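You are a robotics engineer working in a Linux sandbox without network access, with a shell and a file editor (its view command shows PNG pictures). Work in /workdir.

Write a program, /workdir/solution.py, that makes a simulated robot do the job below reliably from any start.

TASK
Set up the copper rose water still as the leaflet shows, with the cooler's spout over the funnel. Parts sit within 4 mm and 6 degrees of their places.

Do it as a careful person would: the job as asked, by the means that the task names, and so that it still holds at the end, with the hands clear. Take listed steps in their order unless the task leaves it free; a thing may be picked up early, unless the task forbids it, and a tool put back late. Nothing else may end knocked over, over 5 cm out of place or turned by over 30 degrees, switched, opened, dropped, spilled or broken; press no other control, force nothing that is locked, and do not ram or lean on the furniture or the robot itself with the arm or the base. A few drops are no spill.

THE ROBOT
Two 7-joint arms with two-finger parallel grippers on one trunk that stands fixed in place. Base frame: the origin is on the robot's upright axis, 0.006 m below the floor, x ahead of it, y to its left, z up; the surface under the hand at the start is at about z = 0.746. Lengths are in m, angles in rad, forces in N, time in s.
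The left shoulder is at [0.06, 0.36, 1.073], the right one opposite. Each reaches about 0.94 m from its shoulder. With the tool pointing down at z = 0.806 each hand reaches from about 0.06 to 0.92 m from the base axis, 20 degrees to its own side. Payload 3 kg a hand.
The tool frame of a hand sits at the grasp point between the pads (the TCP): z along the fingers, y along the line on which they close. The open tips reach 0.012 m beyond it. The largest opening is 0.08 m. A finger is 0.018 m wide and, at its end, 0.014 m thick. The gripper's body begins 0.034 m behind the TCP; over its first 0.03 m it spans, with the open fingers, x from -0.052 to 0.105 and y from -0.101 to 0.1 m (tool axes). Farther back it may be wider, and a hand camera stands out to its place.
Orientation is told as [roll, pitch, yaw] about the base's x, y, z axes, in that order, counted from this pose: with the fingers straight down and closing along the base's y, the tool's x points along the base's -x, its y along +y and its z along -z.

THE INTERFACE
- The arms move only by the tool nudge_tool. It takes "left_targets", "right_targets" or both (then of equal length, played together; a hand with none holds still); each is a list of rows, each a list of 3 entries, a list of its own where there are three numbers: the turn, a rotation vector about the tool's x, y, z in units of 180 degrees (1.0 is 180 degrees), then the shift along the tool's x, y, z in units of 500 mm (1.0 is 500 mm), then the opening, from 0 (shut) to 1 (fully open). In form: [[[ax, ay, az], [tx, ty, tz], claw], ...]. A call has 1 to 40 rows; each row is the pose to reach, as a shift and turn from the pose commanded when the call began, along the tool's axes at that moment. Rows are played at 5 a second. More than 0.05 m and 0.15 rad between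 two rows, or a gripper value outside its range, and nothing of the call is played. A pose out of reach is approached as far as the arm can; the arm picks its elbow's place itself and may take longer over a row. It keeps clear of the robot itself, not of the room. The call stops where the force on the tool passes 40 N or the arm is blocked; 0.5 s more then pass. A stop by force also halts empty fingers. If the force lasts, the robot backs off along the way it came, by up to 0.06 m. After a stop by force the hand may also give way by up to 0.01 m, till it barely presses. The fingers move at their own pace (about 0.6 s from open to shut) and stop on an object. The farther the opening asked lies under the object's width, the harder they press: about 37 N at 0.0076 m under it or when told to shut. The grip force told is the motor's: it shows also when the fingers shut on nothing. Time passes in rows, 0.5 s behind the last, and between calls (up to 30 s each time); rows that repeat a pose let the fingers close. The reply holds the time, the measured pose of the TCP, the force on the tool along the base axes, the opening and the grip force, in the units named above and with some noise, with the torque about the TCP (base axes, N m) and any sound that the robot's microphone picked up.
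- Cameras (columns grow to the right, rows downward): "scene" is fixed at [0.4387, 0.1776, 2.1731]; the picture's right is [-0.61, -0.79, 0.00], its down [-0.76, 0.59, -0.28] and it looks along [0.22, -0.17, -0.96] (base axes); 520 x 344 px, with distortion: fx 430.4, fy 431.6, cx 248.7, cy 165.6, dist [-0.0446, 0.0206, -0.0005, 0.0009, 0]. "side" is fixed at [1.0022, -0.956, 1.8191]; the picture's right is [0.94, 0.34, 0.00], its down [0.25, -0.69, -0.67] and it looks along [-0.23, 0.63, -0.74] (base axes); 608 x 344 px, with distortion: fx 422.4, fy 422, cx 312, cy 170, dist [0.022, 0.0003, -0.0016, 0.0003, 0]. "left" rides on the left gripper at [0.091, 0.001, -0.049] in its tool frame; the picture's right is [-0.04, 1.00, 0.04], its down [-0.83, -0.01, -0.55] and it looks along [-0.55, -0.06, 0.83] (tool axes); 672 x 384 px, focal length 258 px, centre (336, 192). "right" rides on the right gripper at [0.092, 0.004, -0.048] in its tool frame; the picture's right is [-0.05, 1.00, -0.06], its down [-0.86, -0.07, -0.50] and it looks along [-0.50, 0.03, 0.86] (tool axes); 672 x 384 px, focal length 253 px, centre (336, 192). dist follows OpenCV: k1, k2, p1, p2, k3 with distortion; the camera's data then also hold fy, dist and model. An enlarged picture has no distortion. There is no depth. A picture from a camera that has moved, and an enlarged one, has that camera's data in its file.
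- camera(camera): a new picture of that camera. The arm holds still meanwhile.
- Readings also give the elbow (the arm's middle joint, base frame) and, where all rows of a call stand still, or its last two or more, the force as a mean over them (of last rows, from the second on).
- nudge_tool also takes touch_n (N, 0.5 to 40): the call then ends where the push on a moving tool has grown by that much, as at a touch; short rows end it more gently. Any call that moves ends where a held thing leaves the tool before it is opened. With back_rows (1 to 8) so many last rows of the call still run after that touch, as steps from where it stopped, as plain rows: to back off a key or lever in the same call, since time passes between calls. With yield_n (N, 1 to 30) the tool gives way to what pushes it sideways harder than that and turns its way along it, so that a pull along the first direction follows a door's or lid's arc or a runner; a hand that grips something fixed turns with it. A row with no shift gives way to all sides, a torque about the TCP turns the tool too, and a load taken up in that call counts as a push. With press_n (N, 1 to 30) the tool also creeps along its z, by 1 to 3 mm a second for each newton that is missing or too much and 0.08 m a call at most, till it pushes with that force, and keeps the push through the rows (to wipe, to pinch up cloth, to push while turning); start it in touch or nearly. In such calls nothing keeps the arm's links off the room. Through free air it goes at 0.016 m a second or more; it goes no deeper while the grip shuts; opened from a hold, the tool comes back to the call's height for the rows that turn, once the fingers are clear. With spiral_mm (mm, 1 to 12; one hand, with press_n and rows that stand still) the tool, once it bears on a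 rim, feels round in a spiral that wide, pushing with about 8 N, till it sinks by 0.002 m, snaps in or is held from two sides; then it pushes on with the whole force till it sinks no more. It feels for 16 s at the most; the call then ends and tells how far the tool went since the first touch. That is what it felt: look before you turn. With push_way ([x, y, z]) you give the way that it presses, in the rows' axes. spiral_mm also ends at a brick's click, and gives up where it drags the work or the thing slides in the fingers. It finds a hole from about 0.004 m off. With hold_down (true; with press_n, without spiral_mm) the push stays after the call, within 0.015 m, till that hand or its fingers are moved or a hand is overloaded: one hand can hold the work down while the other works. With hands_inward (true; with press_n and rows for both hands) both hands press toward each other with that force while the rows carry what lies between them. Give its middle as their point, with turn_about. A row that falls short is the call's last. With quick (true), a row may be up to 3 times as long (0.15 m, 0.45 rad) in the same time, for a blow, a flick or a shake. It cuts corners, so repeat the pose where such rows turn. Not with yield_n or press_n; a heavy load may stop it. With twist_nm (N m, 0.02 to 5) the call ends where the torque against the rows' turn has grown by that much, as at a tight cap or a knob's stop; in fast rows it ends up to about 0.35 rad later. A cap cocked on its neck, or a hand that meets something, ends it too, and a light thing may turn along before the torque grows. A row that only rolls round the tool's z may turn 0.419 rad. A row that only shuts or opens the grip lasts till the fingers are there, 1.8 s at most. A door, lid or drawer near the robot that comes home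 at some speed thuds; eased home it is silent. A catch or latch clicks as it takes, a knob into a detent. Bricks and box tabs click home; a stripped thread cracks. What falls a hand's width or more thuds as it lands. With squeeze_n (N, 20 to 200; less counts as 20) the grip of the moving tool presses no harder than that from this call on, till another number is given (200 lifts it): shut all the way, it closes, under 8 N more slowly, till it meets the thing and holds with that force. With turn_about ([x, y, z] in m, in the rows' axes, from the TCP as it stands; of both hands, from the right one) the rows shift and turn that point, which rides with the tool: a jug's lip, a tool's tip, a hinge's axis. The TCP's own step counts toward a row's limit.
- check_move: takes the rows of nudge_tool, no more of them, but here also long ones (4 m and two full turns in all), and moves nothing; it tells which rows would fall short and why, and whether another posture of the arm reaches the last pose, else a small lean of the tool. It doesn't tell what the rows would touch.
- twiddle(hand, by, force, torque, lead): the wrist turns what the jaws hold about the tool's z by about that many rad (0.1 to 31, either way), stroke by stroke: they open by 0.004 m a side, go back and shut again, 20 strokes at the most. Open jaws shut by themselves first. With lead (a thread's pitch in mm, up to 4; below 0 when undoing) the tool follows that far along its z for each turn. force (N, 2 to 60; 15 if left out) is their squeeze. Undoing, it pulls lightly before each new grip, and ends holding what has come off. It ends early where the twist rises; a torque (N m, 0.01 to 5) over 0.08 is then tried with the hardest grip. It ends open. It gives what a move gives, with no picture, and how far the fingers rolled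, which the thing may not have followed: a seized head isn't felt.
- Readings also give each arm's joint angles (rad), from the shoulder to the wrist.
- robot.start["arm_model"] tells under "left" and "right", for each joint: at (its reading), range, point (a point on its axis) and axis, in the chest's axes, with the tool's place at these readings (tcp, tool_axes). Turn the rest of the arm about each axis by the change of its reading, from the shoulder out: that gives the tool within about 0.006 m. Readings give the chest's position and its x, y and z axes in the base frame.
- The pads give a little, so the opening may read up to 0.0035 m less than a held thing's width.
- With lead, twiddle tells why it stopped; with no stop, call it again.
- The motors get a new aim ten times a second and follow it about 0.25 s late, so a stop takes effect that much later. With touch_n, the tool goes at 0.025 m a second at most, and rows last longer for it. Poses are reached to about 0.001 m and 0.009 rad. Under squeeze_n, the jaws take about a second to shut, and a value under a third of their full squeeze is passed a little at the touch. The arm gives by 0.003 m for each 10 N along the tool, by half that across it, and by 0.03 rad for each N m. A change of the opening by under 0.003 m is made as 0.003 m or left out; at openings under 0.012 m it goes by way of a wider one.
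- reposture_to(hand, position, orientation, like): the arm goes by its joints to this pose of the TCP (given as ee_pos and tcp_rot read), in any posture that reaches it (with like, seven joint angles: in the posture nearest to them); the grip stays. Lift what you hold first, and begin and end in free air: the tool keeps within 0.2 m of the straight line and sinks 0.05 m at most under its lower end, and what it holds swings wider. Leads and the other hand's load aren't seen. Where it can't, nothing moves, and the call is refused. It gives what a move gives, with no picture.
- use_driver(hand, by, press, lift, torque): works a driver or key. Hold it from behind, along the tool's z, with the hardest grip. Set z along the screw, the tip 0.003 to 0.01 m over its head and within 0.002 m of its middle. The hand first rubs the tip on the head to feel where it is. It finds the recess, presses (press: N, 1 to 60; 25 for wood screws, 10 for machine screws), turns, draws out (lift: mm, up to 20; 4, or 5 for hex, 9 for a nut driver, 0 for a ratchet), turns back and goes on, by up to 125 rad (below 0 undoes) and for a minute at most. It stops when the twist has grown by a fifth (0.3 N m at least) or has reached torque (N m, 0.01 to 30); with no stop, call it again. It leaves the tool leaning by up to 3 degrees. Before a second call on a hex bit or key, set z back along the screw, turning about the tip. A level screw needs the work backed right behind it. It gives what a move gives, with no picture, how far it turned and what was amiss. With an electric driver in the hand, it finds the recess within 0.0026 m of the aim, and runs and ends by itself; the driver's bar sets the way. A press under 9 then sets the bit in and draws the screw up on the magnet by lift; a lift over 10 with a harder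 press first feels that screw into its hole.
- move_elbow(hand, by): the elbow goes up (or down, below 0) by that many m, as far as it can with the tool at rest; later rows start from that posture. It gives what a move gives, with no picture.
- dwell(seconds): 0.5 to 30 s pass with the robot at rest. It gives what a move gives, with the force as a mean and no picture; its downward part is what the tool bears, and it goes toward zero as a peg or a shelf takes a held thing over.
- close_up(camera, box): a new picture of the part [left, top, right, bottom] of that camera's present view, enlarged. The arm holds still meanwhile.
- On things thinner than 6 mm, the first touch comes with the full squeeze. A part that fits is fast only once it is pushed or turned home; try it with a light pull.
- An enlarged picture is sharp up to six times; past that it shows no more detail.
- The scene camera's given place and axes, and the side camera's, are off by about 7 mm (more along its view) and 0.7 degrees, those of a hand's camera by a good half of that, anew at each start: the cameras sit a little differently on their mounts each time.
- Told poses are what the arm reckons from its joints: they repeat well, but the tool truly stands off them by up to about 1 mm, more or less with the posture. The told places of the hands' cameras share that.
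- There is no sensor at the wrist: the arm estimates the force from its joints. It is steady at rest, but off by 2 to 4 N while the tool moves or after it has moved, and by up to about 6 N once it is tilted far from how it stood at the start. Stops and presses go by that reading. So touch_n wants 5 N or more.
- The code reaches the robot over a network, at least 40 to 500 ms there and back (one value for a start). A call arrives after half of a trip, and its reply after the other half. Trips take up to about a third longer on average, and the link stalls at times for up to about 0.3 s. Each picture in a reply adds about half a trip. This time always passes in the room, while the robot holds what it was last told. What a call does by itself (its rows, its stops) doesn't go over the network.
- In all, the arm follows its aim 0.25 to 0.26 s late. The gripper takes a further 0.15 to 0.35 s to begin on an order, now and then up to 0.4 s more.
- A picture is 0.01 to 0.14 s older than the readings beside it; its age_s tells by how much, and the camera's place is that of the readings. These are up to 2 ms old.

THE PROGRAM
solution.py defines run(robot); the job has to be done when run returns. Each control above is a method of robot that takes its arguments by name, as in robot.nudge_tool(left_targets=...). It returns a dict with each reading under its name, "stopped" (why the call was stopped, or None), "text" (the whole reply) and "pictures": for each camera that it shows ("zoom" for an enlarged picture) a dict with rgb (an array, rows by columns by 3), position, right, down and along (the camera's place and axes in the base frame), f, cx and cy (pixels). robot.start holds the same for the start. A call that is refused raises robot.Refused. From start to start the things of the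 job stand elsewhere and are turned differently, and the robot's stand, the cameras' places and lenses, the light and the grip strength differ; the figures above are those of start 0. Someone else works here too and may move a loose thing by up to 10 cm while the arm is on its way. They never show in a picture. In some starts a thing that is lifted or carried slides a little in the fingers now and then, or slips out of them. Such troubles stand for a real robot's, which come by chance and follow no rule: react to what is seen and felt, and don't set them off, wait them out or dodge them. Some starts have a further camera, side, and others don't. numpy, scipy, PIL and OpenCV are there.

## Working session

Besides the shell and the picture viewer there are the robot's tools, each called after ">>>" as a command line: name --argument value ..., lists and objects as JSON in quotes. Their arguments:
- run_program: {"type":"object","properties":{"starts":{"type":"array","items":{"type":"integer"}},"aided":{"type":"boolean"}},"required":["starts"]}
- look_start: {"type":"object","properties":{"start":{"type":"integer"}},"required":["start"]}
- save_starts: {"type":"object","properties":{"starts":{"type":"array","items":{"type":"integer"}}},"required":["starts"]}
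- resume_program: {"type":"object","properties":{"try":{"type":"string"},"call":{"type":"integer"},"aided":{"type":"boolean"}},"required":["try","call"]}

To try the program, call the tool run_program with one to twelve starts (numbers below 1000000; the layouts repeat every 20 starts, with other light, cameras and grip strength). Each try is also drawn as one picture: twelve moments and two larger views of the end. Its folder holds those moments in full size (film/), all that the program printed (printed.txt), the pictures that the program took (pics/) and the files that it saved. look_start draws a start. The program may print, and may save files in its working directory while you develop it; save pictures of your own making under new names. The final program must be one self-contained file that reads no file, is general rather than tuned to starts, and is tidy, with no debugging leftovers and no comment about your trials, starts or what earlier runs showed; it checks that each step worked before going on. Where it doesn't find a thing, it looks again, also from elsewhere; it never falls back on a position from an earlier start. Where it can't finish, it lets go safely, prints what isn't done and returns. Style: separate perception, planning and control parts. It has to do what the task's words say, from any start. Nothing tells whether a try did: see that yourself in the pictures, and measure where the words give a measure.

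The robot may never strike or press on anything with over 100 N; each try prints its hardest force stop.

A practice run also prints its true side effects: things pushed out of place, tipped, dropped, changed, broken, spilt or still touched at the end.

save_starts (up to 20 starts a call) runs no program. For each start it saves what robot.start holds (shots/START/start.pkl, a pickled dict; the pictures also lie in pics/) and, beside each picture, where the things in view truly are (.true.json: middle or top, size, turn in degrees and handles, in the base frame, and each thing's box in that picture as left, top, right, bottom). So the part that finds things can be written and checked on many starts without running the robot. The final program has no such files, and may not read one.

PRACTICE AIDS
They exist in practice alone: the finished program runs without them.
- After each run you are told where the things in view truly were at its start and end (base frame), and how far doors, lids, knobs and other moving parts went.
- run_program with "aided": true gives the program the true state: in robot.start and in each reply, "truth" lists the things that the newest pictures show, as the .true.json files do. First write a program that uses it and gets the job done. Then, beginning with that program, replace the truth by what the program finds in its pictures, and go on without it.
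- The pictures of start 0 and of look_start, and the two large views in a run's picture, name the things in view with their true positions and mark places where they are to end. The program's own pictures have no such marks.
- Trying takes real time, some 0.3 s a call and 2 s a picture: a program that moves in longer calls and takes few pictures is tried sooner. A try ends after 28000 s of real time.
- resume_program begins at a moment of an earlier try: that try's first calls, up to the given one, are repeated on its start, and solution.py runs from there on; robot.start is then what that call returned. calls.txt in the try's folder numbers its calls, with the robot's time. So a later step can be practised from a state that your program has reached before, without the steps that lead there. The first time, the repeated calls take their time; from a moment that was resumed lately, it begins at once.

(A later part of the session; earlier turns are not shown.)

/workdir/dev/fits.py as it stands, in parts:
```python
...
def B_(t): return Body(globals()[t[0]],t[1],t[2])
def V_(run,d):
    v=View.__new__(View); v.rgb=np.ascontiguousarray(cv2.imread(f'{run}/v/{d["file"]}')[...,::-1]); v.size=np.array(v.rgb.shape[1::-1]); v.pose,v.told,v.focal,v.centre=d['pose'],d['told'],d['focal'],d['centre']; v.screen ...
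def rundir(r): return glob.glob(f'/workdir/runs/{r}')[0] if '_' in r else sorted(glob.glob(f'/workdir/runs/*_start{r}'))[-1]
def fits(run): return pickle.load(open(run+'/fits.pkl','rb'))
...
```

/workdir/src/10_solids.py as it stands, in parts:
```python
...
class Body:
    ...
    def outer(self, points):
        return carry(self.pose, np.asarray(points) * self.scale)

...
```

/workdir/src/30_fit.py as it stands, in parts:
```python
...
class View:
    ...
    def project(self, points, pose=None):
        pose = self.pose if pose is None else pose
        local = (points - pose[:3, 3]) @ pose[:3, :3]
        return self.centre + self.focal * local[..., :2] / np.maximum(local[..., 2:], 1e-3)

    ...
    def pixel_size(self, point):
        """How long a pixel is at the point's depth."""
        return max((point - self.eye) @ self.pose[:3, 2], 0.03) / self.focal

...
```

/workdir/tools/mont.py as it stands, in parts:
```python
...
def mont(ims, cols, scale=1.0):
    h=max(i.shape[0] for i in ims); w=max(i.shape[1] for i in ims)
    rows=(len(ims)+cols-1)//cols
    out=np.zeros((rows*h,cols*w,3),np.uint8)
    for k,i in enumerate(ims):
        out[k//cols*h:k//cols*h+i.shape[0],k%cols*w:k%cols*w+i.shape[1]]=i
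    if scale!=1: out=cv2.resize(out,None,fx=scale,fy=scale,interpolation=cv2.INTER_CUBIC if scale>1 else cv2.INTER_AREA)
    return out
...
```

```bash
cd /workdir && cat src/20_kit.py src/30_fit.py
```

```text
# ======================================================================================
# Models: the kit. All of it shares one scale, which is measured on the board.
# ======================================================================================

LEG_PLACES = [(52 * np.cos(a * DEG), 52 * np.sin(a * DEG)) for a in (90, 210, 330)]
PILLAR_X, PHIAL_X, SOCKET_X = 125, 188, 42

BOARD = Shape(
    Block((-75, -70, -22), (220, 70, 0), [(*p, 6) for p in LEG_PLACES] + [(PILLAR_X, 0, 10.1)]),
    Lathe([(24.8, 0), (28.7, 0), (28.7, 7), (26.2, 7), (24.8, 5.6)]),
    Lathe([(17.8, 0), (21.7, 0), (21.7, 7), (19.2, 7), (17.8, 5.6)], (PHIAL_X, 0)), period=360)
BURNER = Shape(Lathe([(0, 0), (22, 0), (24, 2), (24, 20), (20, 24), (8, 24), (8, 32), (7, 33),
                      (3, 33), (3, 39.5), (0, 39.5)]), colour="brass")
LEG = Shape(Lathe([(0, 0), (4.7, 0), (5.9, 1.2), (5.9, 82), (4, 82), (4, 90), (2, 94), (0, 94)]),
            colour="dark")
RING = Shape(Lathe([(35.7, 0), (45.5, 0), (45.5, 9.8), (36.8, 9.8), (35.7, 8.7)]),
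             lugs=[Lathe([(4.7, 0), (10, 0), (10, 9.8), (5.9, 9.8), (4.7, 8.6)], place)
                   for place in LEG_PLACES], colour="dark", period=120, lies=())
BOILER = Shape(Lathe([(0, 0), (31, 0), (35, 4), (35, 12), (42, 12), (44.7, 17.3), (44.7, 40),
                      (29.2, 59), (29.2, 71.8), (27, 71.8), (25.5, 70.3), (25.5, 59), (40, 40),
                      (40, 14), (31, 14), (31, 4), (0, 4)]), lies=(90, 116, 180))
PLATE = Shape(Lathe([(0, 0), (21.8, 0), (23.8, 2), (23.8, 10), (2.9, 10), (2.9, 56), (6.4, 56),
                     (6.4, 70), (4.4, 72), (0, 72)]), colour="brass", lies=(106,))
COLUMN = Shape(Lathe([(20.9, 0), (23.3, 0), (24.8, 1.5), (24.8, 12), (29.3, 12), (29.3, 50.5),
                      (30, 52.5), (30, 55.5), (29.3, 57.5), (29.3, 62), (26.5, 62), (25.3, 60.8),
                      (25.3, 22), (18.8, 22), (18.8, 12), (20.9, 12)]), lies=(90, 180))
PETALS = Shape(Lathe([(0, 0), (22.2, 0), (24.2, 2), (24.2, 25), (22.7, 25), (22.7, 21.4),
                      (3, 21.4), (3, 38), (6.5, 38), (6.5, 52), (4.5, 54), (0, 54)]),
               colour="red", lies=(90, 123))
DOME = Shape(Lathe([(20.7, 0), (23.3, 0), (24.8, 1.5), (24.8, 12), (28.8, 12), (32.4, 25),
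                    (30.2, 31.7), (10, 50), (10, 64), (7.4, 64), (5.4, 62), (5.4, 50), (0, 50),
                    (0, 42), (20.7, 31)]), lies=(72, 122))
PILLAR = Shape(Lathe([(0, 0), (8, 0), (10, 2), (10, 16), (19.9, 16), (19.9, 111), (18.9, 112),
                      (5, 112), (5, 120.5), (3.5, 122), (0, 122)]))
PHIAL = Shape(Lathe([(0, 0), (14.8, 0), (16.8, 2), (16.8, 43), (10, 52.5), (10, 62), (6.1, 62),
                     (6.1, 42), (0, 42)]), colour="blue")
FUNNEL = Shape(Lathe([(0, 0), (3.5, 0), (5, 1.5), (5, 13), (9, 13), (9, 16), (18.8, 28),
                      (18.8, 36), (15.7, 36), (5.4, 17), (0, 17)]), colour="other", lies=(62.5, 180))
COOLER = Shape(Lathe([(0, 0), (29.7, 0), (30.7, 1), (30.7, 75), (28, 75), (26.7, 73.7), (26.7, 16),
                      (0, 16)]),
               lugs=[Tube([(29, 20.5), (59.5, 17.1), (62.6, 13.6), (62.6, 5)], 2.9)],
               period=360, lies=(90, -90, 180))
COIL = Shape(Lathe([(0, 0), (24.2, 0), (25.4, 3), (25.4, 47), (22.8, 49.1), (20.2, 47), (20.2, 2),
                    (7, 2), (7, 71), (10, 71), (10, 85), (7.4, 85), (5.4, 83), (5.4, 71), (0, 71)]),
             lies=(90, 112))
COIL_STEM = Shape(Lathe([(0, 52), (7, 52), (7, 71), (10, 71), (10, 85), (7.4, 85), (5.4, 83),
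                         (5.4, 71), (0, 71)]))
THERMOMETER = Shape(Lathe([(0, 0), (1.4, 0), (2.4, 1), (2.4, 19), (13.8, 19), (14.7, 19.9),
                           (14.7, 29.2), (13.8, 30.1), (0, 30.1)]), colour="other", lies=(57, 90, 180))
PIPE = Shape(Lathe([(0, 76), (6.9, 76), (6.9, 100.2), (4.4, 100.2), (2.9, 98.7), (2.9, 81), (0, 81)],
                   (SOCKET_X, 0)),
             *(Lathe([(0, z), (3.2, z), (4.7, z + 1.5), (4.7, z + 20.5), (0, z + 20.5)], (x, 0))
               for x, z in ((0, 40.3), (PILLAR_X, 0))),
             Tube([(0, 61), (0, 75.5), (3.3, 81.2), (11.1, 83), (116.3, 52.6), (122.5, 47.2),
                   (PILLAR_X, 40.4), (PILLAR_X, 20.5)], 4.75), period=360, lies=(88, -88))

LEG_RACK = Shape(Block((-65, -25, 0), (65, 25, 25)), period=180)
SMALL_PARTS_RACK = Shape(Block((-100, -30, 0), (100, 30, 23.5)), period=180)
PIPE_RACK = Shape(Block((-22.5, -30, -4), (147.5, 30, 14)), Block((-17, -17, 14), (17, 17, 54)),
                  period=360)
RACKED_PIPE = Shape(*PIPE.solids, *PIPE_RACK.solids, period=360)
LEAFLET = Shape(Block((4, -193, -4), (288, 193, 0)), Block((12, -186, -1), (93, 186, 0)),
                Block((173, -186, -1), (254, 186, 0)))
LEAFLET_LEAN = 61 * DEG
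TABLE = Shape(Block((0, -600, -30), (700, 600, 0)))
WALLS = Shape(Block((-130, 670, 0), (800, 900, 1000)), Block((700, -900, 0), (900, 900, 1000)))


@dataclass(frozen=True)
class Joint:
    """A point of a part that belongs on a point of its host."""
    host: str
    on_host: tuple
    on_part: tuple = (0, 0, 0)


def all_round(x=0):
    return tuple((x, 0, yaw) for yaw in range(0, 360, 10))


def round_ring(radius, angles, yaws):
    return tuple((radius * np.cos(angle * DEG), radius * np.sin(angle * DEG), angle + yaw)
                 for angle in angles for yaw in yaws)


@dataclass(frozen=True)
class Hold:
    """A way to grip a part, with the jaws closing level."""
    width: float
    lowest: float                # how far down the part the fingertips may come
    places: tuple = all_round()  # x and y on the part, and the tool's yaw in degrees
    gape: float = 18             # by how much the jaws part from it to come to it
    play: float = 10             # and to let it go
    from_inside: bool = False
    cost: float = 0


@dataclass(frozen=True)
class Step:
    """A part and how it is put in place."""
    name: str
    shape: Shape
    joints: list
    depth: float              # how far it goes into or over its hosts
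    holds: list
    standing_cost: float = 3  # how unwelcome it is to stand it on the table for a new grip
    fall: float = 0           # how far over its seat it is let go, where the fingers can't follow
    showing: Shape = None     # what shows of it in its seat, where that is little


LEGS = ("first leg", "second leg", "third leg")
STEPS = (
    Step("burner", BURNER, [Joint("board", (0, 0, 0))], 7, [Hold(48, 8.5), Hold(16, 25, cost=2)]),
    *(Step(name, LEG, [Joint("board", (*place, -18))], 18, [Hold(11.8, 57), Hold(11.8, 66, cost=1)],
           standing_cost=9) for name, place in zip(LEGS, LEG_PLACES)),
    Step("ring", RING, [Joint(name, (0, 0, 82), (*place, 0)) for name, place in zip(LEGS, LEG_PLACES)],
         12, [Hold(71.4, 2, gape=16, from_inside=True),
              Hold(9.8, 2, round_ring(40.6, range(0, 360, 15), (-90, 90)), cost=1.5),
              Hold(20, 2, round_ring(56, (90, 210, 330), (-10, 0, 10, 170, 180, 190)), cost=3)]),
    Step("boiler", BOILER, [Joint("ring", (0, 0, -2.2))], 12, [Hold(58.4, 60)]),
    Step("sieve plate", PLATE, [Joint("boiler", (0, 0, 4))], 68, [Hold(12.8, 61, play=4)], fall=8),
    Step("column", COLUMN, [Joint("boiler", (0, 0, 59.8))], 12, [Hold(58.6, 34), Hold(58.6, 44, cost=1)]),
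    Step("petal sieve", PETALS, [Joint("column", (0, 0, 22))], 40,
         [Hold(13, 42.5, play=5), Hold(48.4, 6, cost=12)]),
    Step("dome", DOME, [Joint("column", (0, 0, 50))], 12, [Hold(20, 51), Hold(64.8, 15, cost=12)]),
    Step("phial", PHIAL, [Joint("board", (PHIAL_X, 0, 0))], 7, [Hold(33.6, 29), Hold(20, 53, cost=2)]),
    Step("pillar", PILLAR, [Joint("board", (PILLAR_X, 0, -16))], 16, [Hold(39.8, 92)],
         standing_cost=9),
    Step("funnel", FUNNEL, [Joint("phial", (0, 0, 49))], 13, [Hold(37.6, 23)], standing_cost=12),
    Step("cooler", COOLER, [Joint("pillar", (0, 0, 112))], 10, [Hold(61.4, 46), Hold(61.4, 55, cost=1)]),
    Step("coil", COIL, [Joint("cooler", (0, 0, 16))], 59, [Hold(20, 69), Hold(50.8, 24, cost=12)],
         showing=COIL_STEM),
    Step("pipe", PIPE, [Joint("dome", (0, 0, 50), (0, 0, 40)),
                        Joint("coil", (0, 0, 71), (PILLAR_X, 0, 0))],
         14, [Hold(13.8, 87, all_round(SOCKET_X)), Hold(9.4, 51, ((85, 0, 0), (85, 0, 180)), cost=3)],
         standing_cost=np.inf),
    Step("thermometer", THERMOMETER, [Joint("pipe", (SOCKET_X, 0, 82))], 19, [Hold(29.4, 21)],
         standing_cost=np.inf),
)
BOARD_STEP = Step("board", BOARD, [], 0, [Hold(57.4, 1.5), Hold(43.4, 1.5, all_round(PHIAL_X))])
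RACKS = {"pipe rack": PIPE_RACK, "small parts rack": SMALL_PARTS_RACK, "leg rack": LEG_RACK}
RACK_SLOTS = {"pillar": (-65, 0, 7), "funnel": (5, 0, 11), "thermometer": (70, 0, 5)}
LEG_SLOTS = ((-45, 0, 4), (0, 0, 4), (45, 0, 4))
RACKED = (*LEGS, *RACK_SLOTS, "pipe")
# ======================================================================================
# Perception: pictures, and fitting models to their edges
# ======================================================================================

SEEN = 0.45  # the share of a body's outline that must be found to trust its fit


class View:
    """A picture with its camera's pose (x right, y down, z ahead)."""
    DIRECTIONS = 12
    BLACK = 40
    TONES = np.array([[1 / 3, 1.5, 0.5], [1 / 3, -1.5, 0.5], [1 / 3, 0, -1]], np.float32)

    def __init__(self, picture, mount=np.eye(4), screens=()):
        axes = np.stack([picture["right"], picture["down"], picture["along"]], 1)
        self.told = frame(picture["position"])
        self.told[:3, :3] = Rotation.from_matrix(axes).as_matrix()
        self.pose = self.told @ mount
        self.rgb = np.ascontiguousarray(picture["rgb"], np.uint8)
        self.size = np.array(self.rgb.shape[1::-1])
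        self.focal = picture["f"]
        self.centre = np.array([picture["cx"], picture["cy"]]) - 0.5
        self.screens = tuple(screens)
        self._responses = {}

    @property
    def eye(self):
        return self.pose[:3, 3]

    def project(self, points, pose=None):
        pose = self.pose if pose is None else pose
        local = (points - pose[:3, 3]) @ pose[:3, :3]
        return self.centre + self.focal * local[..., :2] / np.maximum(local[..., 2:], 1e-3)

    def shows(self, pixels, margin=2):
        return np.all((pixels >= margin) & (pixels <= self.size - 1 - margin), -1)

    def pixel_size(self, point):
        """How long a pixel is at the point's depth."""
        return max((point - self.eye) @ self.pose[:3, 2], 0.03) / self.focal

    @cached_property
    def smooth(self):
        return cv2.GaussianBlur(self.rgb.astype(np.float32), (0, 0), 0.7) + self.BLACK

    @cached_property
    def unscreened(self):
        """1 where the picture shows the room, 0 where the hand or its load may hide it."""
        mask = np.zeros(self.rgb.shape[:2], np.uint8)
        for body in self.screens:
            for solid in body.shape.solids:
                corners = self.project(body.outer(grid(*zip(solid.low, solid.high))))
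                cv2.fillConvexPoly(mask, cv2.convexHull(corners.astype(np.int32)), 1)
        return np.pad(1 - cv2.dilate(mask, np.ones((21, 21)))[1:-1, 1:-1], 1)

    def lookup(self, points):
        """The row and column at which each point shows, held within the picture."""
        pixels = np.clip(self.project(points) + 0.5, 0, self.size - 1).astype(int)
        return pixels[..., 1], pixels[..., 0]

    def response(self, slack):
        """For each direction, how clearly an edge passes within slack pixels (0 to 255)."""
        if slack not in self._responses:
            tones = cv2.GaussianBlur(np.log(self.smooth) @ self.TONES, (0, 0), 0.3 + 0.3 * slack)
            dx, dy = (cv2.Sobel(tones, -1, *order, scale=1 / 8) for order in ((1, 0), (0, 1)))
            cos, sin = (dx * dx - dy * dy).sum(2), (2 * dx * dy).sum(2)
            power = np.hypot(cos, sin) + 1e-12
            clarity = power / (power + (0.04 / (1 + 0.25 * slack)) ** 2)
            spread = cv2.getStructuringElement(cv2.MORPH_ELLIPSE, (2 * slack + 1,) * 2)
            maps = []
            for angle in np.arange(self.DIRECTIONS, dtype=np.float32) * 2 * np.pi / self.DIRECTIONS:
                agree = np.maximum(cos * np.cos(angle) + sin * np.sin(angle), 0) / power
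                maps.append(cv2.GaussianBlur(cv2.dilate(clarity * agree ** 4, spread),
                                             (0, 0), 0.3 + 0.5 * slack))
            self._responses[slack] = np.uint8(255 * np.array(maps))
        return self._responses[slack]

    def trace(self, body, step, others=()):
        """A body's visible edges: points of its shape, pixels, normals and outline flags."""
        points, along, outline = body.visible_edges(self.eye, step, (*self.screens, *others))
        pixels = self.project(body.outer(points))
        run = self.project(body.outer(points + 0.1 * MM * along)) - pixels
        return points, pixels, unit(run[:, ::-1] * [1, -1]), outline


class EdgeMatch:
    """A body's edge points in one view, each with the picture's edges that pass near it."""

    def __init__(self, view, body, reach, others=()):
        self.view, self.pixel = view, view.pixel_size(body.middle)
        span = int(reach / self.pixel) + 4
        traced = view.trace(body, np.clip(5 * self.pixel, MM, 4 * MM), others)
        keep = view.shows(traced[1], 4)
        self.points, self.pixels, self.normals, self.outline = (c[keep] for c in traced)
        self.offsets = self.strengths = np.zeros((0, 1))
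        if keep.any():
            self._find_edges(span)

    def _find_edges(self, span):
        steps = np.arange(-span - 2, span + 3)
        across = self.pixels[:, None] + steps[:, None] * self.normals[:, None]
        beside = self.normals[:, None, ::-1] * [1, -1]
        profile = np.mean([cv2.remap(self.view.smooth, (across + k * beside).astype(np.float32),
                                     None, cv2.INTER_LINEAR, borderMode=cv2.BORDER_REPLICATE)
                           for k in (-2, -1, 0, 1, 2)], 0)
        rise, level = (profile[:, 2:] - profile[:, :-2]) / 2, profile[:, 2:-2]
        before, here, after = (norm(slope / level @ View.TONES)
                               for slope in (rise[:, :-2], rise[:, 1:-1], rise[:, 2:]))
        peaks = np.where((here > before) & (here >= after) & (here > 0.010), here, 0)
        place = steps[2:-2] + 0.5 * (before - after) / np.minimum(before - 2 * here + after, -1e-9)
        best = np.argsort(-peaks, 1)[:, :6]
        peaks = np.take_along_axis(peaks, best, 1)
        self.strengths = peaks ** 2 / (peaks ** 2 + 0.022 ** 2)
        self.offsets = np.where(peaks > 0, np.take_along_axis(place, best, 1), 1e3)

    def shift(self, body, camera=None):
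        """How far each point has moved along its normal, in pixels."""
        moved = self.view.project(body.outer(self.points), camera) - self.pixels
        return np.sum(moved * self.normals, 1)

    def nearest(self, shift, tolerance):
        """For each point, the way to its likeliest edge in pixels, and the trust in it."""
        gaps = self.offsets - shift[:, None]
        trust = self.strengths * np.exp(-0.5 * (gaps / max(tolerance / self.pixel, 0.9)) ** 2)
        rows, best = np.arange(len(gaps)), trust.argmax(1)
        return gaps[rows, best], trust[rows, best]


def fit_edges(views, model, spread, reach, others=()):
    """Finds the parameters with which a model's edges lie on those of the pictures.

    model(parameters, view) gives a body and the camera's pose; spread tells how far each
    parameter may be from zero. Returns the parameters, their standard errors, and the
    share of the outline that was found.
    """
    spread = np.asarray(spread, float)
    free = np.diag(spread)[spread > 0]
    values, normal, found = np.zeros(len(free)), np.eye(len(free)), []
    for tolerance in np.geomspace(max(reach / 2, 0.4 * MM), 0.25 * MM, 4):
        matches = [EdgeMatch(view, _as_seen(view, *model(values @ free, view)), 3 * tolerance,
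                             others) for view in views]
        for _ in range(6):
            normal, pull, found = np.eye(len(free)), -values, []
            for match in matches:
                shifts = [match.shift(*model((values + nudge) @ free, match.view))
                          for nudge in (0, *0.01 * np.eye(len(free)))]
                slopes = (np.array(shifts[1:]) - shifts[0]) / 0.01
                gaps, trust = match.nearest(shifts[0], tolerance)
                weight = trust * np.where(match.outline, 1, 0.4)
                weight /= max(tolerance / match.pixel, 1.0) ** 2 * 4
                normal += (slopes * weight) @ slopes.T
                pull = pull + slopes @ (weight * gaps)
                found.append(match.nearest(shifts[0], 0.5 * MM)[1][match.outline])
            values = values + np.linalg.solve(normal, pull)
    found = np.concatenate(found)
    errors = np.sqrt(np.diag(np.linalg.inv(normal))) @ free
    return values @ free, errors, found.sum() / max(len(found), 50)


def _as_seen(view, body, camera):
    """The body that looks in the view as the given one would look from the given camera."""
    return body.at(view.pose @ inverse(camera) @ body.pose)


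def fit_body(views, body, shift, turn, reach=2 * MM, others=(), pivot=None):
    """Refines a body's pose; shift and turn tell how far off it may be along a pivot's axes.

    Returns the body and the share of its outline that was found.
    """
    pivot = frame(body.middle) if pivot is None else pivot
    local = inverse(pivot) @ body.pose

    def model(values, view):
        return body.at(pivot @ displaced(np.eye(4), values[:3], values[3:]) @ local), view.pose

    values, _, quality = fit_edges(views, model, [*shift, *turn], reach, others)
    return model(values, views[0])[0], quality
```

```bash
cd /workdir && cat dev/fits.py dev/tail.py && cat dev/core.py && sed -n '/^class Shape/,$p' src/10_solids.py
```

```text
from core import *
import os
def B_(t): return Body(globals()[t[0]],t[1],t[2])
def V_(run,d):
    v=View.__new__(View); v.rgb=np.ascontiguousarray(cv2.imread(f'{run}/v/{d["file"]}')[...,::-1]); v.size=np.array(v.rgb.shape[1::-1]); v.pose,v.told,v.focal,v.centre=d['pose'],d['told'],d['focal'],d['centre']; v.screens=tuple(map(B_,d['screens'])); v._responses={}; return v
def rundir(r): return glob.glob(f'/workdir/runs/{r}')[0] if '_' in r else sorted(glob.glob(f'/workdir/runs/*_start{r}'))[-1]
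def fits(run): return pickle.load(open(run+'/fits.pkl','rb'))
if __name__=='__main__':
    run=rundir(sys.argv[1]); F,_=fits(run); ims=[]
    for a in sys.argv[3:]:
        i,_,k=a.partition(':'); f=F[int(i)]
        for d in (f['views'] if not k else [f['views'][int(j)] for j in k.split(',')]):
            v=V_(run,d); ims.append(draw(v,[B_(f['b'])],[B_(o) for o in f['others']]) if 'b' in f else v.rgb[...,::-1].copy())
            cv2.putText(ims[-1],a,(5,20),0,.7,(255,0,255),2)
    c=int(sys.argv[2]); cv2.imwrite('/workdir/pics/m.png',mont(ims,c,min(1,2.2/c)))
st0=pickle.load(open('/workdir/shots/0/start.pkl','rb'))
def S_(f):
    S=Scene({n:B_(b) for n,b in f['bodies'].items()},list(f['installed']),scale=f['scale'],level=f['level']); return S,Planner(S,{h:Linkage(h,st0) for h in SIDES})
def step_(n): return next(s for s in STEPS if s.name==n)


# ---------------- debug tail (dev only)
import time, pickle, os, traceback
np.set_printoptions(precision=1, suppress=True, linewidth=200)
_T0 = time.time(); _LOG = open('log.txt', 'w'); _N = [0]; _TRUTH = {}; _FITS = []; _CUR = ['start']
_SH = {id(v): k for k, v in list(globals().items()) if isinstance(v, Shape)}
def log(*a): print(f'{time.time()-_T0:4.0f}', *a, file=_LOG, flush=True)
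def _pb(b): return (_SH[id(b.shape)], b.pose, b.scale)
def _draw(view, b, others):
    im = view.rgb[..., ::-1].copy()
    _, px, _, o = view.trace(b, max(MM, 6 * view.pixel_size(b.middle)), others)
    for p, f in zip(px[view.shows(px)], o[view.shows(px)]): cv2.circle(im, tuple(np.round(p * 16).astype(int)), 13, (0, 255, 0) if f else (255, 255, 0), -1, cv2.LINE_AA, 4)
    return im
def _pv(v):
    if not hasattr(v, 'file'):
        _N[0] += 1; v.file = f'v{_N[0]:03d}.png'; os.makedirs('v', exist_ok=True); cv2.imwrite('v/' + v.file, v.rgb[..., ::-1], [cv2.IMWRITE_PNG_COMPRESSION, 1])
    return dict(file=v.file, pose=v.pose, told=v.told, focal=v.focal, centre=v.centre, screens=[_pb(s) for s in v.screens])
def _rv(a, b): return Rotation.from_matrix(b[:3, :3] @ a[:3, :3].T).as_rotvec() / DEG
def _keep(kind, name, views, a, b, others, **k):
    _FITS.append(dict(kind=kind, step=_CUR[0], name=name, views=[_pv(v) for v in views], a=_pb(a), b=_pb(b), others=[_pb(o) for o in others], **k)); return f'#{len(_FITS)-1}'
def wrapm(cls, name):
    def deco(f):
        old = getattr(cls, name); setattr(cls, name, lambda s, *a, **k: f(old, s, *a, **k))
    return deco
@wrapm(Scene, 'refine')
def _(old, s, name, views, *a, **k):
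    b0 = s.bodies[name]; r = old(s, name, views, *a, **k); _, q, b = _LAST[0]
    log('  fit', _keep('fit', name, views, b0, b, s.around(name), q=q), name, len(views), f'q {q:.2f} d', (b.middle - b0.middle) * 1e3, 'at', b.middle * 1e3, 'tilt', b.pose[:2, 2] / DEG, f'yaw {yaw_of(b.pose)/DEG:.1f}'); return r
def _stock(old, s, survey):
    _FITS.append(dict(kind='stock', views=[_pv(v) for v in survey.views], bodies={n: _pb(b) for n, b in s.bodies.items()}, installed=list(s.installed), scale=s.scale, level=s.level))
    r = old(s, survey); log('stock', f'#{len(_FITS)-1} scale {s.scale:.4f} level {s.level:.4f} missing', [t.name for t in STEPS if t.name not in s.bodies]); return r
wrapm(Scene, 'take_stock')(_stock); wrapm(Scene, 'update')(_stock)
@wrapm(Scene, 'gone')
def _(old, s, views, share):
    r = old(s, views, share)
    for n in r: log('  gone', share, n, _keep('gone', n, views, s.bodies[n], s.bodies[n], s.around(n)))
    return r
@wrapm(Scene, 'leads')
def _(old, s, step, *a):
    r = old(s, step, *a); log('  leads', step.name, *(p * 1e3 for p in r)); return r
_ff = find_fallen
def find_fallen(views, body, place, others):
    b, q = _ff(views, body, place, others); log('  NOTE fallen', _keep('fallen', '', views, body.shifted(place - body.middle), b, others, q=q), _SH[id(b.shape)], f'q {q:.2f}', b.middle * 1e3, f'tilt {tilt_of(b.pose)/DEG:.0f}'); return b, q
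@wrapm(Planner, 'transfer')
def _(old, p, step):
    s = p.scene; _FITS.append(dict(kind='plan', name=step.name, bodies={n: _pb(b) for n, b in s.bodies.items()}, installed=list(s.installed), scale=s.scale, level=s.level)); log(f'plan #{len(_FITS)-1}'); _dump(); return old(p, step)
def _dump(): pickle.dump((_FITS, _TRUTH), open('fits.pkl', 'wb'))
@wrapm(Survey, 'find')
def _(old, s, body, *a, **k):
    r = old(s, body, *a, **k); log('   find', _SH[id(body.shape)], f'{r[1]:.2f}', r[0].middle * 1e3); return r
_fb = fit_body; _LAST = [None]
def fit_body(views, *a, **k):
    r = _fb(views, *a, **k); _LAST[0] = (views, r[1], r[0]); return r
_fh = find_in_hand
def find_in_hand(view, h0, tool, *a, **k):
    h, q = _fh(view, h0, tool, *a, **k); d = (h.origin - h0.origin) * 1e3
    log('  load', _keep('load', _CUR[0], [view], h0, h, [], tool=tool, q=q), f'q {q:.2f}', 'rot', _rv(h0.pose, h.pose), 'foot', d, 'tilt', h.pose[:2, 2] / DEG, f'NOTE {_CUR[0]} slid' if norm(d) > 2.5 else ''); return h, q
@wrapm(Assembler, 'carry_out')
def _(old, s, t, *a, **k):
    _CUR[0] = t.step.name
    log('==', t.step.name, t.side, f'hold {t.step.holds.index(t.hold) if t.hold in t.step.holds else 9} cost {t.cost:.1f}', 'pitch,yaw', s.arms[t.side].linkage.values(s.scene.bodies[t.step.name].pose @ t.grip)[4:] / DEG, '' if t.spot is None else f'SPOT {t.spot[:3,3]*1e3}', *t.sliding); return old(s, t, *a, **k)
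@wrapm(Assembler, 'let_go')
def _(old, s, arm, t, *a, **k):
    step = t.step; g = s.scene.goal(step) if t.spot is None else t.spot; log('  RELEASE off', (arm.held.origin - g[:3, 3]) * 1e3, 'F', arm.force)
    try: return old(s, arm, t, *a, **k)
    finally:
        b = s.scene.bodies.get(step.name)
        if b: log('  RESULT', step.name, 'off', (b.origin - g[:3, 3]) * 1e3, f'tilt {tilt_of(b.pose)/DEG:.1f} yaw {wrap(yaw_of(b.pose)-yaw_of(g), step.shape.period or 1e-6)/DEG:.1f} q {_LAST[0][1]:.2f}')
@wrapm(Setback, '__init__')
def _(old, s, *a): log('SETBACK', *a); old(s, *a)
class _Robot:
    def __init__(s, r): s.r = r; s.start = r.start; s.Refused = r.Refused; s.n = 0
    def __getattr__(s, name):
        def call(**k):
            s.n += 1; rep = getattr(s.r, name)(**k)
            if name == 'nudge_tool':
                h = 'left' if 'left_targets' in k else 'right'; g = {a: b for a, b in k.items() if 'targets' not in a}
                log(f'     mv c{s.n} t{rep["t"]:.0f} {h[0]} n{len(k[h+"_targets"])}', g or '', np.array(rep[h + '_ee_pos']) * 1e3, np.array(rep[h + '_tcp_rot']) / DEG, 'F', np.array(rep[h + '_force']), f'w {rep[h+"_width"]*1e3:.1f}', 'q', np.array(rep[h + '_joint angles']), ('STOP ' + rep['stopped'][:60]) if rep['stopped'] else '', *[f'{a}={b}' for a, b in rep.items() if 'sound' in a or 'hear' in a or 'micro' in a])
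            if name == 'reposture_to': log(f'     posture c{s.n}', np.array(rep[k['hand'] + '_ee_pos']) * 1e3, 'q', np.array(rep[k['hand'] + '_joint angles']), rep['stopped'] or '')
            if 'left the tool' in (rep.get('stopped') or ''): log('NOTE SLIPOUT', _CUR[0], f'c{s.n}', np.array(rep[h + '_ee_pos']) * 1e3)
            if rep.get('truth'): _TRUTH[s.n] = rep['truth']
            return rep
        return call
log(os.getcwd())
_ST = int(os.getcwd().rsplit('start', 1)[1].split('_')[0]) if 'start' in os.getcwd() else 0
_RNG = np.random.default_rng(_ST); _DROPS = {}
if 1000 <= _ST < 100000:   # forced drops, 4 a run
    _DROPS = {STEPS[(_ST // 1000 + 4 * k) % 17].name: _RNG.uniform(.15, .9) for k in range(4)}; log('drops', _DROPS)
@wrapm(Assembler, 'travel')
def _(old, s, arm, pose):
    if arm.load and _CUR[0] in _DROPS:
        f = _DROPS.pop(_CUR[0]); P = s.planner.way(arm.side, arm.aim, pose, max(arm.width, arm.opening), arm.load)
        P = P[:max(1, int(f * len(P)))]; arm.fly(P); keep = arm.opening; inside = keep > arm.width
        arm.set_opening(arm.width - .008 if inside else min(.08, arm.width + .008)); arm.set_opening(keep)
        if not arm.empty: arm.set_opening(.04 if inside else .08); arm.set_opening(keep)
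        log('NOTE FORCED', _CUR[0], f'c{arm.robot.n}', arm.held.middle * 1e3, f'fall {(arm.held.bottom - s.scene.level)*1e3:.0f}'); raise Setback('dropped for a test')
    return old(s, arm, pose)
_run = run
def run(robot):
    try: _run(_Robot(robot))
    except Exception as e: log('NOTE CRASH', repr(e), '\n', traceback.format_exc()); print('CRASH', repr(e))
    finally: _dump(); log('end')
import sys,glob,pickle,re; sys.path[:0]=['/workdir/dev','/workdir/tools']
for _f in sorted(glob.glob('/workdir/src/*.py')): exec(compile(open(_f).read(),_f,'exec'))
from mont import mont
np.set_printoptions(precision=2,suppress=True,linewidth=170)
def load(path):
    L=pickle.load(open(path,'rb'))
    for p in L: p['rgb']=cv2.imdecode(p['rgb'],1)
    return L
def draw(view,bodies,others=(),k=1,im=None):
    im=cv2.resize(view.rgb[...,::-1],None,fx=k,fy=k,interpolation=cv2.INTER_CUBIC) if im is None else im
    for b in bodies:
        _,px,_,o=view.trace(b,max(MM,5*view.pixel_size(b.middle)/k),[x for x in others if x is not b])
        for p,f in zip(px[view.shows(px)],o[view.shows(px)]): cv2.circle(im,tuple(np.round(((p+.5)*k-.5)*16).astype(int)),13,(0,255,0) if f else (255,255,0),-1,cv2.LINE_AA,4)
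    return im
def fit_dims(make,d0,groups,reach=2*MM,sd=1.0,shift=(3e-3,)*3,turn=(.02,)*3):
    """groups: list of [views, pose]; each has its own free pose. d in mm."""
    d=np.array(d0,float); d0=d.copy(); n=len(d); X=np.zeros((len(groups),6)); sp=np.r_[shift,turn]+1e-9
    for tol in np.r_[np.geomspace(reach/2,.25*MM,7),.25*MM,.25*MM]:
        for it in range(2):
            S=make(d); Sd=[make(d+1e-4*e) for e in np.eye(n)]
            N=np.diag(np.r_[np.ones(n)/np.square(sd),np.concatenate([1/(sp if len(g_)<4 else np.array(g_[3]))**2 for g_ in groups])]); g=-N@np.r_[d-d0,X.ravel()]; Q=[]
            for gi,(views,pose,scale,*_) in enumerate(groups):
                B=lambda x,S=S: Body(S,displaced(pose,x[:3],x[3:]),scale); b=B(X[gi])
                for v in views:
                    m=EdgeMatch(v,b,3*tol); step=np.clip(5*m.pixel,MM,4*MM); eye=b.inner(v.eye)
                    if not len(m.points): continue
                    allp=S.edges(eye,step)[0]; from scipy.spatial import cKDTree
                    J=np.zeros((len(m.points),len(g)))
                    for j,s in enumerate(Sd):
                        q=s.edges(eye,step)[0]; dist,idx=cKDTree(q).query(m.points)
                        J[:,j]=np.where(dist<5e-6,np.sum((v.project(b.outer(q[idx]))-m.pixels)*m.normals,1)/1e-4,0)
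                    for j in range(6): J[:,n+gi*6+j]=m.shift(B(X[gi]+1e-6*np.eye(6)[j]))/1e-6
                    gap,tr=m.nearest(np.zeros(len(J)),tol); w=tr*np.where(m.outline,1,.4)/max(tol/m.pixel,1)**2/2
                    N+=(J.T*w)@J; g+=J.T@(w*gap); Q.append(m.nearest(np.zeros(len(J)),.5*MM)[1][m.outline].mean())
            dx=np.linalg.solve(N,g); d+=dx[:n]; X+=dx[n:].reshape(-1,6)
    S=make(d)
    return d,np.sqrt(np.diag(np.linalg.inv(N)))[:n],[Body(S,displaced(p,x[:3],x[3:]),sc) for (_,p,sc,*_),x in zip(groups,X)],np.array(Q)
import json
NAMES={'spirit burner':'BURNER','tripod leg':'LEG','tripod ring':'RING','copper boiler':'BOILER','sieve plate':'PLATE','copper column':'COLUMN','petal sieve':'PETALS','copper dome':'DOME','wooden pillar':'PILLAR','blue phial':'PHIAL','small funnel':'FUNNEL','copper cooler':'COOLER','cooling coil':'COIL','swan neck pipe':'PIPE'}
def true_body(t,s):
    S=globals()[NAMES[t['name']]]
    return Body(S,frame(t['centre'],t['yaw']*DEG)@frame(-(S.low+S.high)/2*s),s)
def truths(st): return json.load(open(f'/workdir/shots/{st%20}/pics/000_side.true.json'))['things']
def survey_log(st): return load(f'/workdir/runs/{"007" if st<10 else "008"}_start{st}/log.pkl')
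def mkview(p,M=np.eye(4)):
    pos,R,w,_=p['arms'][p['cam']]; T=frame(pos); T[:3,:3]=R
    return View(p,M,fingers(T,w))
class Shape:
    """Solids that belong together. The origin is on the upright axis, at the foot.

    The shape looks alike when turned by its period; a round one has none. Lugs are the
    small solids by which alone a nearly round shape shows its turn. When it has fallen
    over, a shape lies tipped about its x axis by one of the given angles.
    """

    def __init__(self, *solids, lugs=(), colour="warm", period=0, lies=(90,)):
        self.solids, self.colour = (*solids, *lugs), colour
        self.lugs = Shape(*lugs) if lugs else None
        self.period, self.lies = period * DEG, np.multiply(lies, DEG)
        self.low, self.high = extent(self.solids)
        self.middle = np.mean(extent(solids), 0)
        self.radius = norm(np.maximum(self.high - self.middle, self.middle - self.low))

    def edges(self, eye, step):
        return joined(solid.edges(eye, step) for solid in self.solids)

    def hides(self, points, eye):
        """Which of the points the shape hides from the eye."""
        hidden = np.zeros(len(points), bool)
        ray = unit(eye - points) + 1e-12
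        for solid in self.solids:
            cuts = np.array([(solid.low - points) / ray, (solid.high - points) / ray])
            enter, leave = np.maximum(cuts.min(0).max(1), 0), cuts.max(0).min(1)
            test = np.flatnonzero((leave > enter + 0.3 * MM) & ~hidden)
            depth = enter[test, None] + (leave - enter)[test, None] * np.linspace(0, 1, 48) ** 1.4
            walk = points[test, None] + depth[..., None] * ray[test, None]
            hidden[test] = (solid.distance(walk) < -0.3 * MM).any(1)
        return hidden

    def distance(self, points):
        return np.min([solid.distance(points) for solid in self.solids], 0)

    @cached_property
    def filling(self):
        """Points in the shape, ordered so that any first few are spread all over it."""
        points = grid(*(np.linspace(a + MM, b - MM, min(int((b - a) / (1.8 * MM)), 61))
                        for a, b in zip(self.low, self.high)))
        points = points[self.distance(points) <= 0]
        chosen, gaps = [], np.full(len(points), np.inf)
        for _ in range(120):
            chosen.append(points[gaps.argmax()])
            gaps = np.minimum(gaps, norm(points - chosen[-1]))
        return np.array(chosen)


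@dataclass(frozen=True, eq=False)
class Body:
    """A shape at a pose and a scale, with a margin that distances are counted from."""
    shape: Shape
    pose: np.ndarray
    scale: float = 1.0
    margin: float = 0.0

    def at(self, pose):
        return replace(self, pose=pose)

    def shifted(self, shift):
        return self.at(displaced(self.pose, shift))

    def turned(self, turn):
        """The body turned about its middle by a rotation vector."""
        return self.at(displaced(frame(self.middle), 0, turn) @ frame(-self.middle) @ self.pose)

    def spun(self, angle):
        """The body turned about its own axis."""
        return self.at(self.pose @ frame(yaw=angle))

    def tipped(self, angle):
        """The body turned about its x axis, and resting on the same level as before."""
        body = self.turned(angle * self.pose[:3, 0])
        return body.shifted((self.bottom - body.bottom) * UP)

    def outer(self, points):
        return carry(self.pose, np.asarray(points) * self.scale)

    def inner(self, points):
        return (points - self.pose[:3, 3]) @ self.pose[:3, :3] / self.scale

    def distance(self, points):
        return self.shape.distance(self.inner(points)) * self.scale - self.margin

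    @property
    def origin(self):
        return self.pose[:3, 3]

    @property
    def corners(self):
        return self.outer(grid(*zip(self.shape.low, self.shape.high)))

    @property
    def middle(self):
        return self.outer(self.shape.middle)

    @property
    def filling(self):
        return self.outer(self.shape.filling)

    @property
    def lugs(self):
        return replace(self, shape=self.shape.lugs)

    @property
    def bottom(self):
        """The height of its lowest point."""
        from_afar = self.inner(self.middle + [7.0, 3.0, 0])
        return self.outer(self.shape.edges(from_afar, MM)[0])[:, 2].min()

    @property
    def upright(self):
        return tilt_of(self.pose) < 6 * DEG

    def visible_edges(self, eye, step, others=()):
        """The edges that an eye sees past the other bodies, in the shape's frame."""
        edges = self.shape.edges(self.inner(eye), step)
        for body in (self, *others):
            hidden = body.shape.hides(body.inner(self.outer(edges[0])), body.inner(eye))
            edges = tuple(column[~hidden] for column in edges)
        return edges
```

```bash
cd /workdir && cat src/70_arm.py; cat dev/plan.py
```

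```text
# ======================================================================================
# Control: one arm
# ======================================================================================


class Arm:
    """Moves one hand and takes pictures with its camera."""
    ROWS_PER_CALL = 24
    SETTLING_ROWS = 3

    def __init__(self, robot, side):
        self.robot, self.side = robot, side
        self.linkage = Linkage(side, robot.start)
        self.mount = np.eye(4)
        self.load = None  # the held body, in the tool's frame
        self._read(robot.start)
        self.aim, self.opening = self.pose, FULL_OPENING
        self._first_view = View(robot.start["pictures"][side])
        self._camera = inverse(self.pose) @ self._first_view.told

    def _read(self, reply):
        self.pose = tool_poses([*reply[f"{self.side}_ee_pos"], *reply[f"{self.side}_tcp_rot"]])[0]
        self.width = reply[f"{self.side}_width"]
        self.force = np.array(reply[f"{self.side}_force"])
        self.wryness = abs(reply[f"{self.side}_joint angles"][2])

    def _command(self, control, **arguments):
        """Runs a control that moves the arm; tells whether it ran to its end."""
        try:
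            reply = control(**arguments)
        except self.robot.Refused as refusal:
            raise Setback(f"a move of the {self.side} arm was refused") from refusal
        self._read(reply)
        return not reply["stopped"]

    @property
    def held(self):
        """The held body, in the base frame."""
        return self.load.at(self.pose @ self.load.pose)

    @property
    def empty(self):
        """Whether the jaws have come to the opening asked, with nothing in their way."""
        return abs(self.width - self.opening) < 1.2 * MM

    def _play(self, poses, **options):
        """Plays the tool poses in one call; tells whether the hand came to the last one."""
        rows = [[(Rotation.from_matrix(change[:3, :3]).as_rotvec() / np.pi).tolist(),
                 (change[:3, 3] / 0.5).tolist(), float(self.opening / FULL_OPENING)]
                for change in inverse(self.aim) @ poses]
        ended = self._command(self.robot.nudge_tool, **{f"{self.side}_targets": rows}, **options)
        self.aim = poses[-1] if ended else self.pose
        return ended and self._off(self.aim) < 5 * MM

    def _off(self, pose):
        """How far the hand is from the pose."""
        miss, twist = difference(pose, self.pose)
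        return max(miss, 0.12 * twist)

    def follow(self, poses, **guards):
        """Goes through the tool poses; tells whether it came to the last one unhindered."""
        poses = np.concatenate([poses, [poses[-1]] * self.SETTLING_ROWS])
        parts = np.array_split(poses, np.ceil(len(poses) / self.ROWS_PER_CALL))
        if all(self._play(part, **guards) for part in parts):
            return True
        if norm(self.force) > 5 and self._off(self.aim) > MM:
            self._play(self.linkage.line(self.aim, self.pose, step=0.02))
        self.aim = self.pose
        return False

    def fly(self, poses):
        """Goes through tool poses in free air, and makes good what the hand ends off by."""
        self.follow(poses)
        if 1.2 * MM < self._off(poses[-1]) < 12 * MM:
            self.aim = self.pose
            self.follow(poses[-1:], touch_n=15)
        if self._off(poses[-1]) > 5 * MM:
            raise Setback(f"the {self.side} hand was stopped on its way")

    def move(self, pose, step=0.02, **guards):
        """Goes straight to a tool pose; tells whether it came there unhindered."""
        return self.follow(self.linkage.line(self.aim, pose, step=step), **guards)

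    def over(self, height):
        return self.linkage.within_reach(raised(self.aim[None], height))[0]

    def rise(self, height):
        self.fly(self.linkage.line(self.aim, self.over(height), step=6 * MM))

    def straighten(self):
        """Brings the parked arm back into its plain posture."""
        if self.wryness > 0.15:
            self._command(self.robot.reposture_to, hand=self.side, position=parking(self.side).tolist(),
                          orientation=[0, 0, 0], like=PARKED_JOINTS)
            self.aim = self.pose

    def set_opening(self, opening):
        self.opening = opening
        self.follow([self.aim] * 2)

    def _view(self, picture):
        screens = fingers(self.pose, self.width) + ([self.held] if self.load else [])
        return View(picture, self.mount, screens)

    def picture(self):
        return self.robot.camera(camera=self.side)["pictures"][self.side]

    def look(self):
        return self._view(self.picture())

    def look_at(self, points, margin=8 * MM):
        """An enlarged view of the points."""
        lens = self._first_view
        points = np.reshape(points, (-1, 1, 3)) + margin * np.vstack([np.eye(3), -np.eye(3)])
        pixels = lens.project(points.reshape(-1, 3), self.pose @ self._camera @ self.mount)
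        low, high = np.clip([pixels.min(0), pixels.max(0)], 0, lens.size)
        half = lens.size / 2 * max(*(high - low) / lens.size, 1 / 6)
        middle = np.clip((low + high) / 2, half, lens.size - half)
        box = np.round([*middle - half, *middle + half]).astype(int).tolist()
        return self._view(self.robot.close_up(camera=self.side, box=box)["pictures"]["zoom"])

    def look_at_load(self):
        points = self.held.filling
        view = self.look_at([points, points - 0.015 * UP])
        view.screens = fingers(self.pose, self.width)
        return view
from core import *
import time,os
B=pickle.load(open('dev/boards.pkl','rb'))
st0=pickle.load(open('shots/0/start.pkl','rb'))
def scene_of(st,fresh=False):
    f=f'dev/scene{st}.pkl'; names={id(v):k for k,v in globals().items() if isinstance(v,Shape)}
    if fresh or not os.path.exists(f):
        L=survey_log(st); V=[mkview(p,B[st,p['cam']][0]) for p in L if p['tag']=='full']
        t,q=find_table(V,.746); S=Scene(); S.furnish(V,t,Body(BOARD,B[st,'left'][1],B[st,'left'][2])); S.take_stock(Survey(V,S.bodies["table"]))
        err=[min([norm((b.origin-true_body(t,S.scale).origin)[:2]) for b in S.bodies.values() if b.shape is true_body(t,1).shape]+[9]) for t in truths(st)]
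        print(st,'table',round(q,2),t.origin*1e3,'leaf',S.bodies['leaflet'].scale.round(2),'n',len(S.bodies),'err',round(max(err)*1e3,1),'gone',S.gone(V,.55),[n for v in V for n in S.gone([v],.35)])
        pickle.dump((S.scale,S.level,{k:(names[id(b.shape)],b.pose,b.scale) for k,b in S.bodies.items()}),open(f,'wb'))
    S=Scene(); S.scale,S.level,b=pickle.load(open(f,'rb')); S.bodies={k:Body(globals()[n],p,s) for k,(n,p,s) in b.items()}; S.installed=[]; S.doubted=set()
    return S
def simulate(S):
    P=Planner(S,{h:Linkage(h,st0) for h in SIDES}); o=[]
    def do(T):
        b=S.bodies[T.step.name]
        if T.side is None: o.append(T.step.name+' INF'); S.bodies[T.step.name]=b.at(S.goal(T.step)); return
        v=P.linkages[T.side].values(b.pose@T.grip); k=T.step.holds.index(T.hold)
        if abs(v[4])>31*DEG or k or T.spot is not None or T.cost>6.5: o.append(f'{T.step.name[:4]} {T.side[0]}{v[4]/DEG:.0f}{"*"*k}:{T.cost:.0f}'+('>' if T.spot is not None else '')+('>' if T.sliding else ''))
        S.bodies.update(S.moved(T.sliding or [T.step.name],(S.goal(T.step) if T.spot is None else T.spot)@inverse(b.pose)))
    T=P.board_move(P.place_for_board())
    if T: do(T)
    for step in STEPS:
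        for k in range(4):
            T=P.transfer(step); do(T)
            if T.spot is None: break
        S.installed.append(step.name)
    return o
if __name__=='__main__':
  for a in sys.argv[1:]:
    st,*j=map(int,a.split(':')); S=scene_of(st); t0=time.time()
    if j:
        M=scene_of(j[0]).bodies['table'].pose@inverse(S.bodies['table'].pose); S.bodies=S.moved(list(S.bodies),M); S.level=S.bodies['table'].origin[2]
    print(a,*simulate(S),f'({time.time()-t0:.0f}s)',flush=True)
```

```bash
cd /workdir && cat > dev/th.py <<'E'
from fits import *
rows=[]
for run in sorted(glob.glob('/workdir/runs/0[12]*_start*')):
    if not os.path.exists(run+'/fits.pkl') or not os.path.isdir(run+'/v'): continue
    try: F,_=fits(run)
    except Exception as e: continue
    ids=[(i,f['kind'],len(f['views']),round(f.get('q',0),2)) for i,f in enumerate(F) if f.get('name')=='thermometer' and 'b' in f]
    if ids: print(run[14:],' '.join(f'{i}{k[0]}{n}:{q}' for i,k,n,q in ids))
E
cd dev && python th.py; du -sh /workdir/runs; df -h /workdir | tail -1
```

```text
017_start0 170f1:0.74 171f1:0.93 172f1:0.69 173l1:0.92 175l1:0.89 176f2:0.9
017_start2 116f1:0.75 117f1:0.7 118f1:0.9 119l1:0.92 121l1:0.92 122f2:0.9
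017_start5 127f1:0.81 128f1:0.89 129f1:0.86 130l1:0.92 132l1:0.88 133f2:0.87
018_start1 143f1:0.77 144f1:0.86 145f1:0.89 146l1:0.94 147l1:0.89 148f2:0.86
018_start3 134f1:0.9 135f1:0.66 136f1:0.9 137l1:0.94 138l1:0.9 139f2:0.88
018_start4 141f1:0.9 142f1:0.65 143f1:0.8 144l1:0.86 148f1:0.17 151g12:0 152g12:0 155f1:0.17 157g12:0 158g12:0 161f1:0.17 163g12:0 164g12:0 167f1:0.17 169g12:0 170g12:0 173f1:0.17 175g12:0 176g12:0 179f1:0.19 181g12:0 182g12:0 185f1:0.18
018_start6 139f1:0.9 140f1:0.81 141f1:0.93 142l1:0.92 143l1:0.93 144l1:0.93 145l1:0.93 146f2:0.81
018_start7 151f1:0.86 152f1:0.75 153f1:0.86 154l1:0.82 155l1:0.8 156l1:0.77 157l1:0.88 166f1:0.84 167f1:0.64 168f1:0.69 169l1:0.86 170l1:0.92 171f2:0.88
021_start11 136f1:0.89 137f1:0.84 138f1:0.94 139l1:0.84 140l1:0.93 141f2:0.85
021_start14 25g1:0 180f1:0.88 181f1:0.8 182f1:0.92 183l1:0.86 184l1:0.87 185f2:0.84
021_start16 134f1:0.9 135f1:0.72 136f1:0.68 137l1:0.85 138l1:0.82 139f2:0.35
021_start18 162f1:0.9 163f1:0.81 164f1:0.93 165l1:0.89 166l1:0.94 167f2:0.88
5.0G	/workdir/runs
/dev/vda        252G  6.5G   75G   8% /
```

```bash
cd /workdir/dev && cat > th2.py <<'E'
from fits import *
sel=[('021_start11',138,0),('021_start11',140,0),('021_start11',141,0),('021_start16',136,0),('021_start16',138,0),('018_start7',153,0),('018_start7',170,0),('018_start7',171,0),('021_start18',166,0),('017_start0',175,0),('021_start16',134,0),('021_start16',135,0)]
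ims=[]
for r,i,k in sel:
    run=rundir(r); F,_=fits(run); f=F[i]; v=V_(run,f['views'][k]); b=B_(f['b'])
    c=v.project(b.outer([0,0,.019])); s=0.025/v.pixel_size(b.middle); k=360/(2*s)
    M=np.array([[k,0,180-k*c[0]],[0,k,180-k*c[1]]]); im=cv2.warpAffine(v.rgb[...,::-1].copy(),M,(360,360),flags=cv2.INTER_CUBIC)
    cv2.putText(im,f'{r[4:]} {i}',(5,20),0,.6,(255,0,255),2); ims.append(im)
cv2.imwrite('/workdir/pics/m.png',mont(ims,4,1))
E
python th2.py
```

```text
(no output)
```

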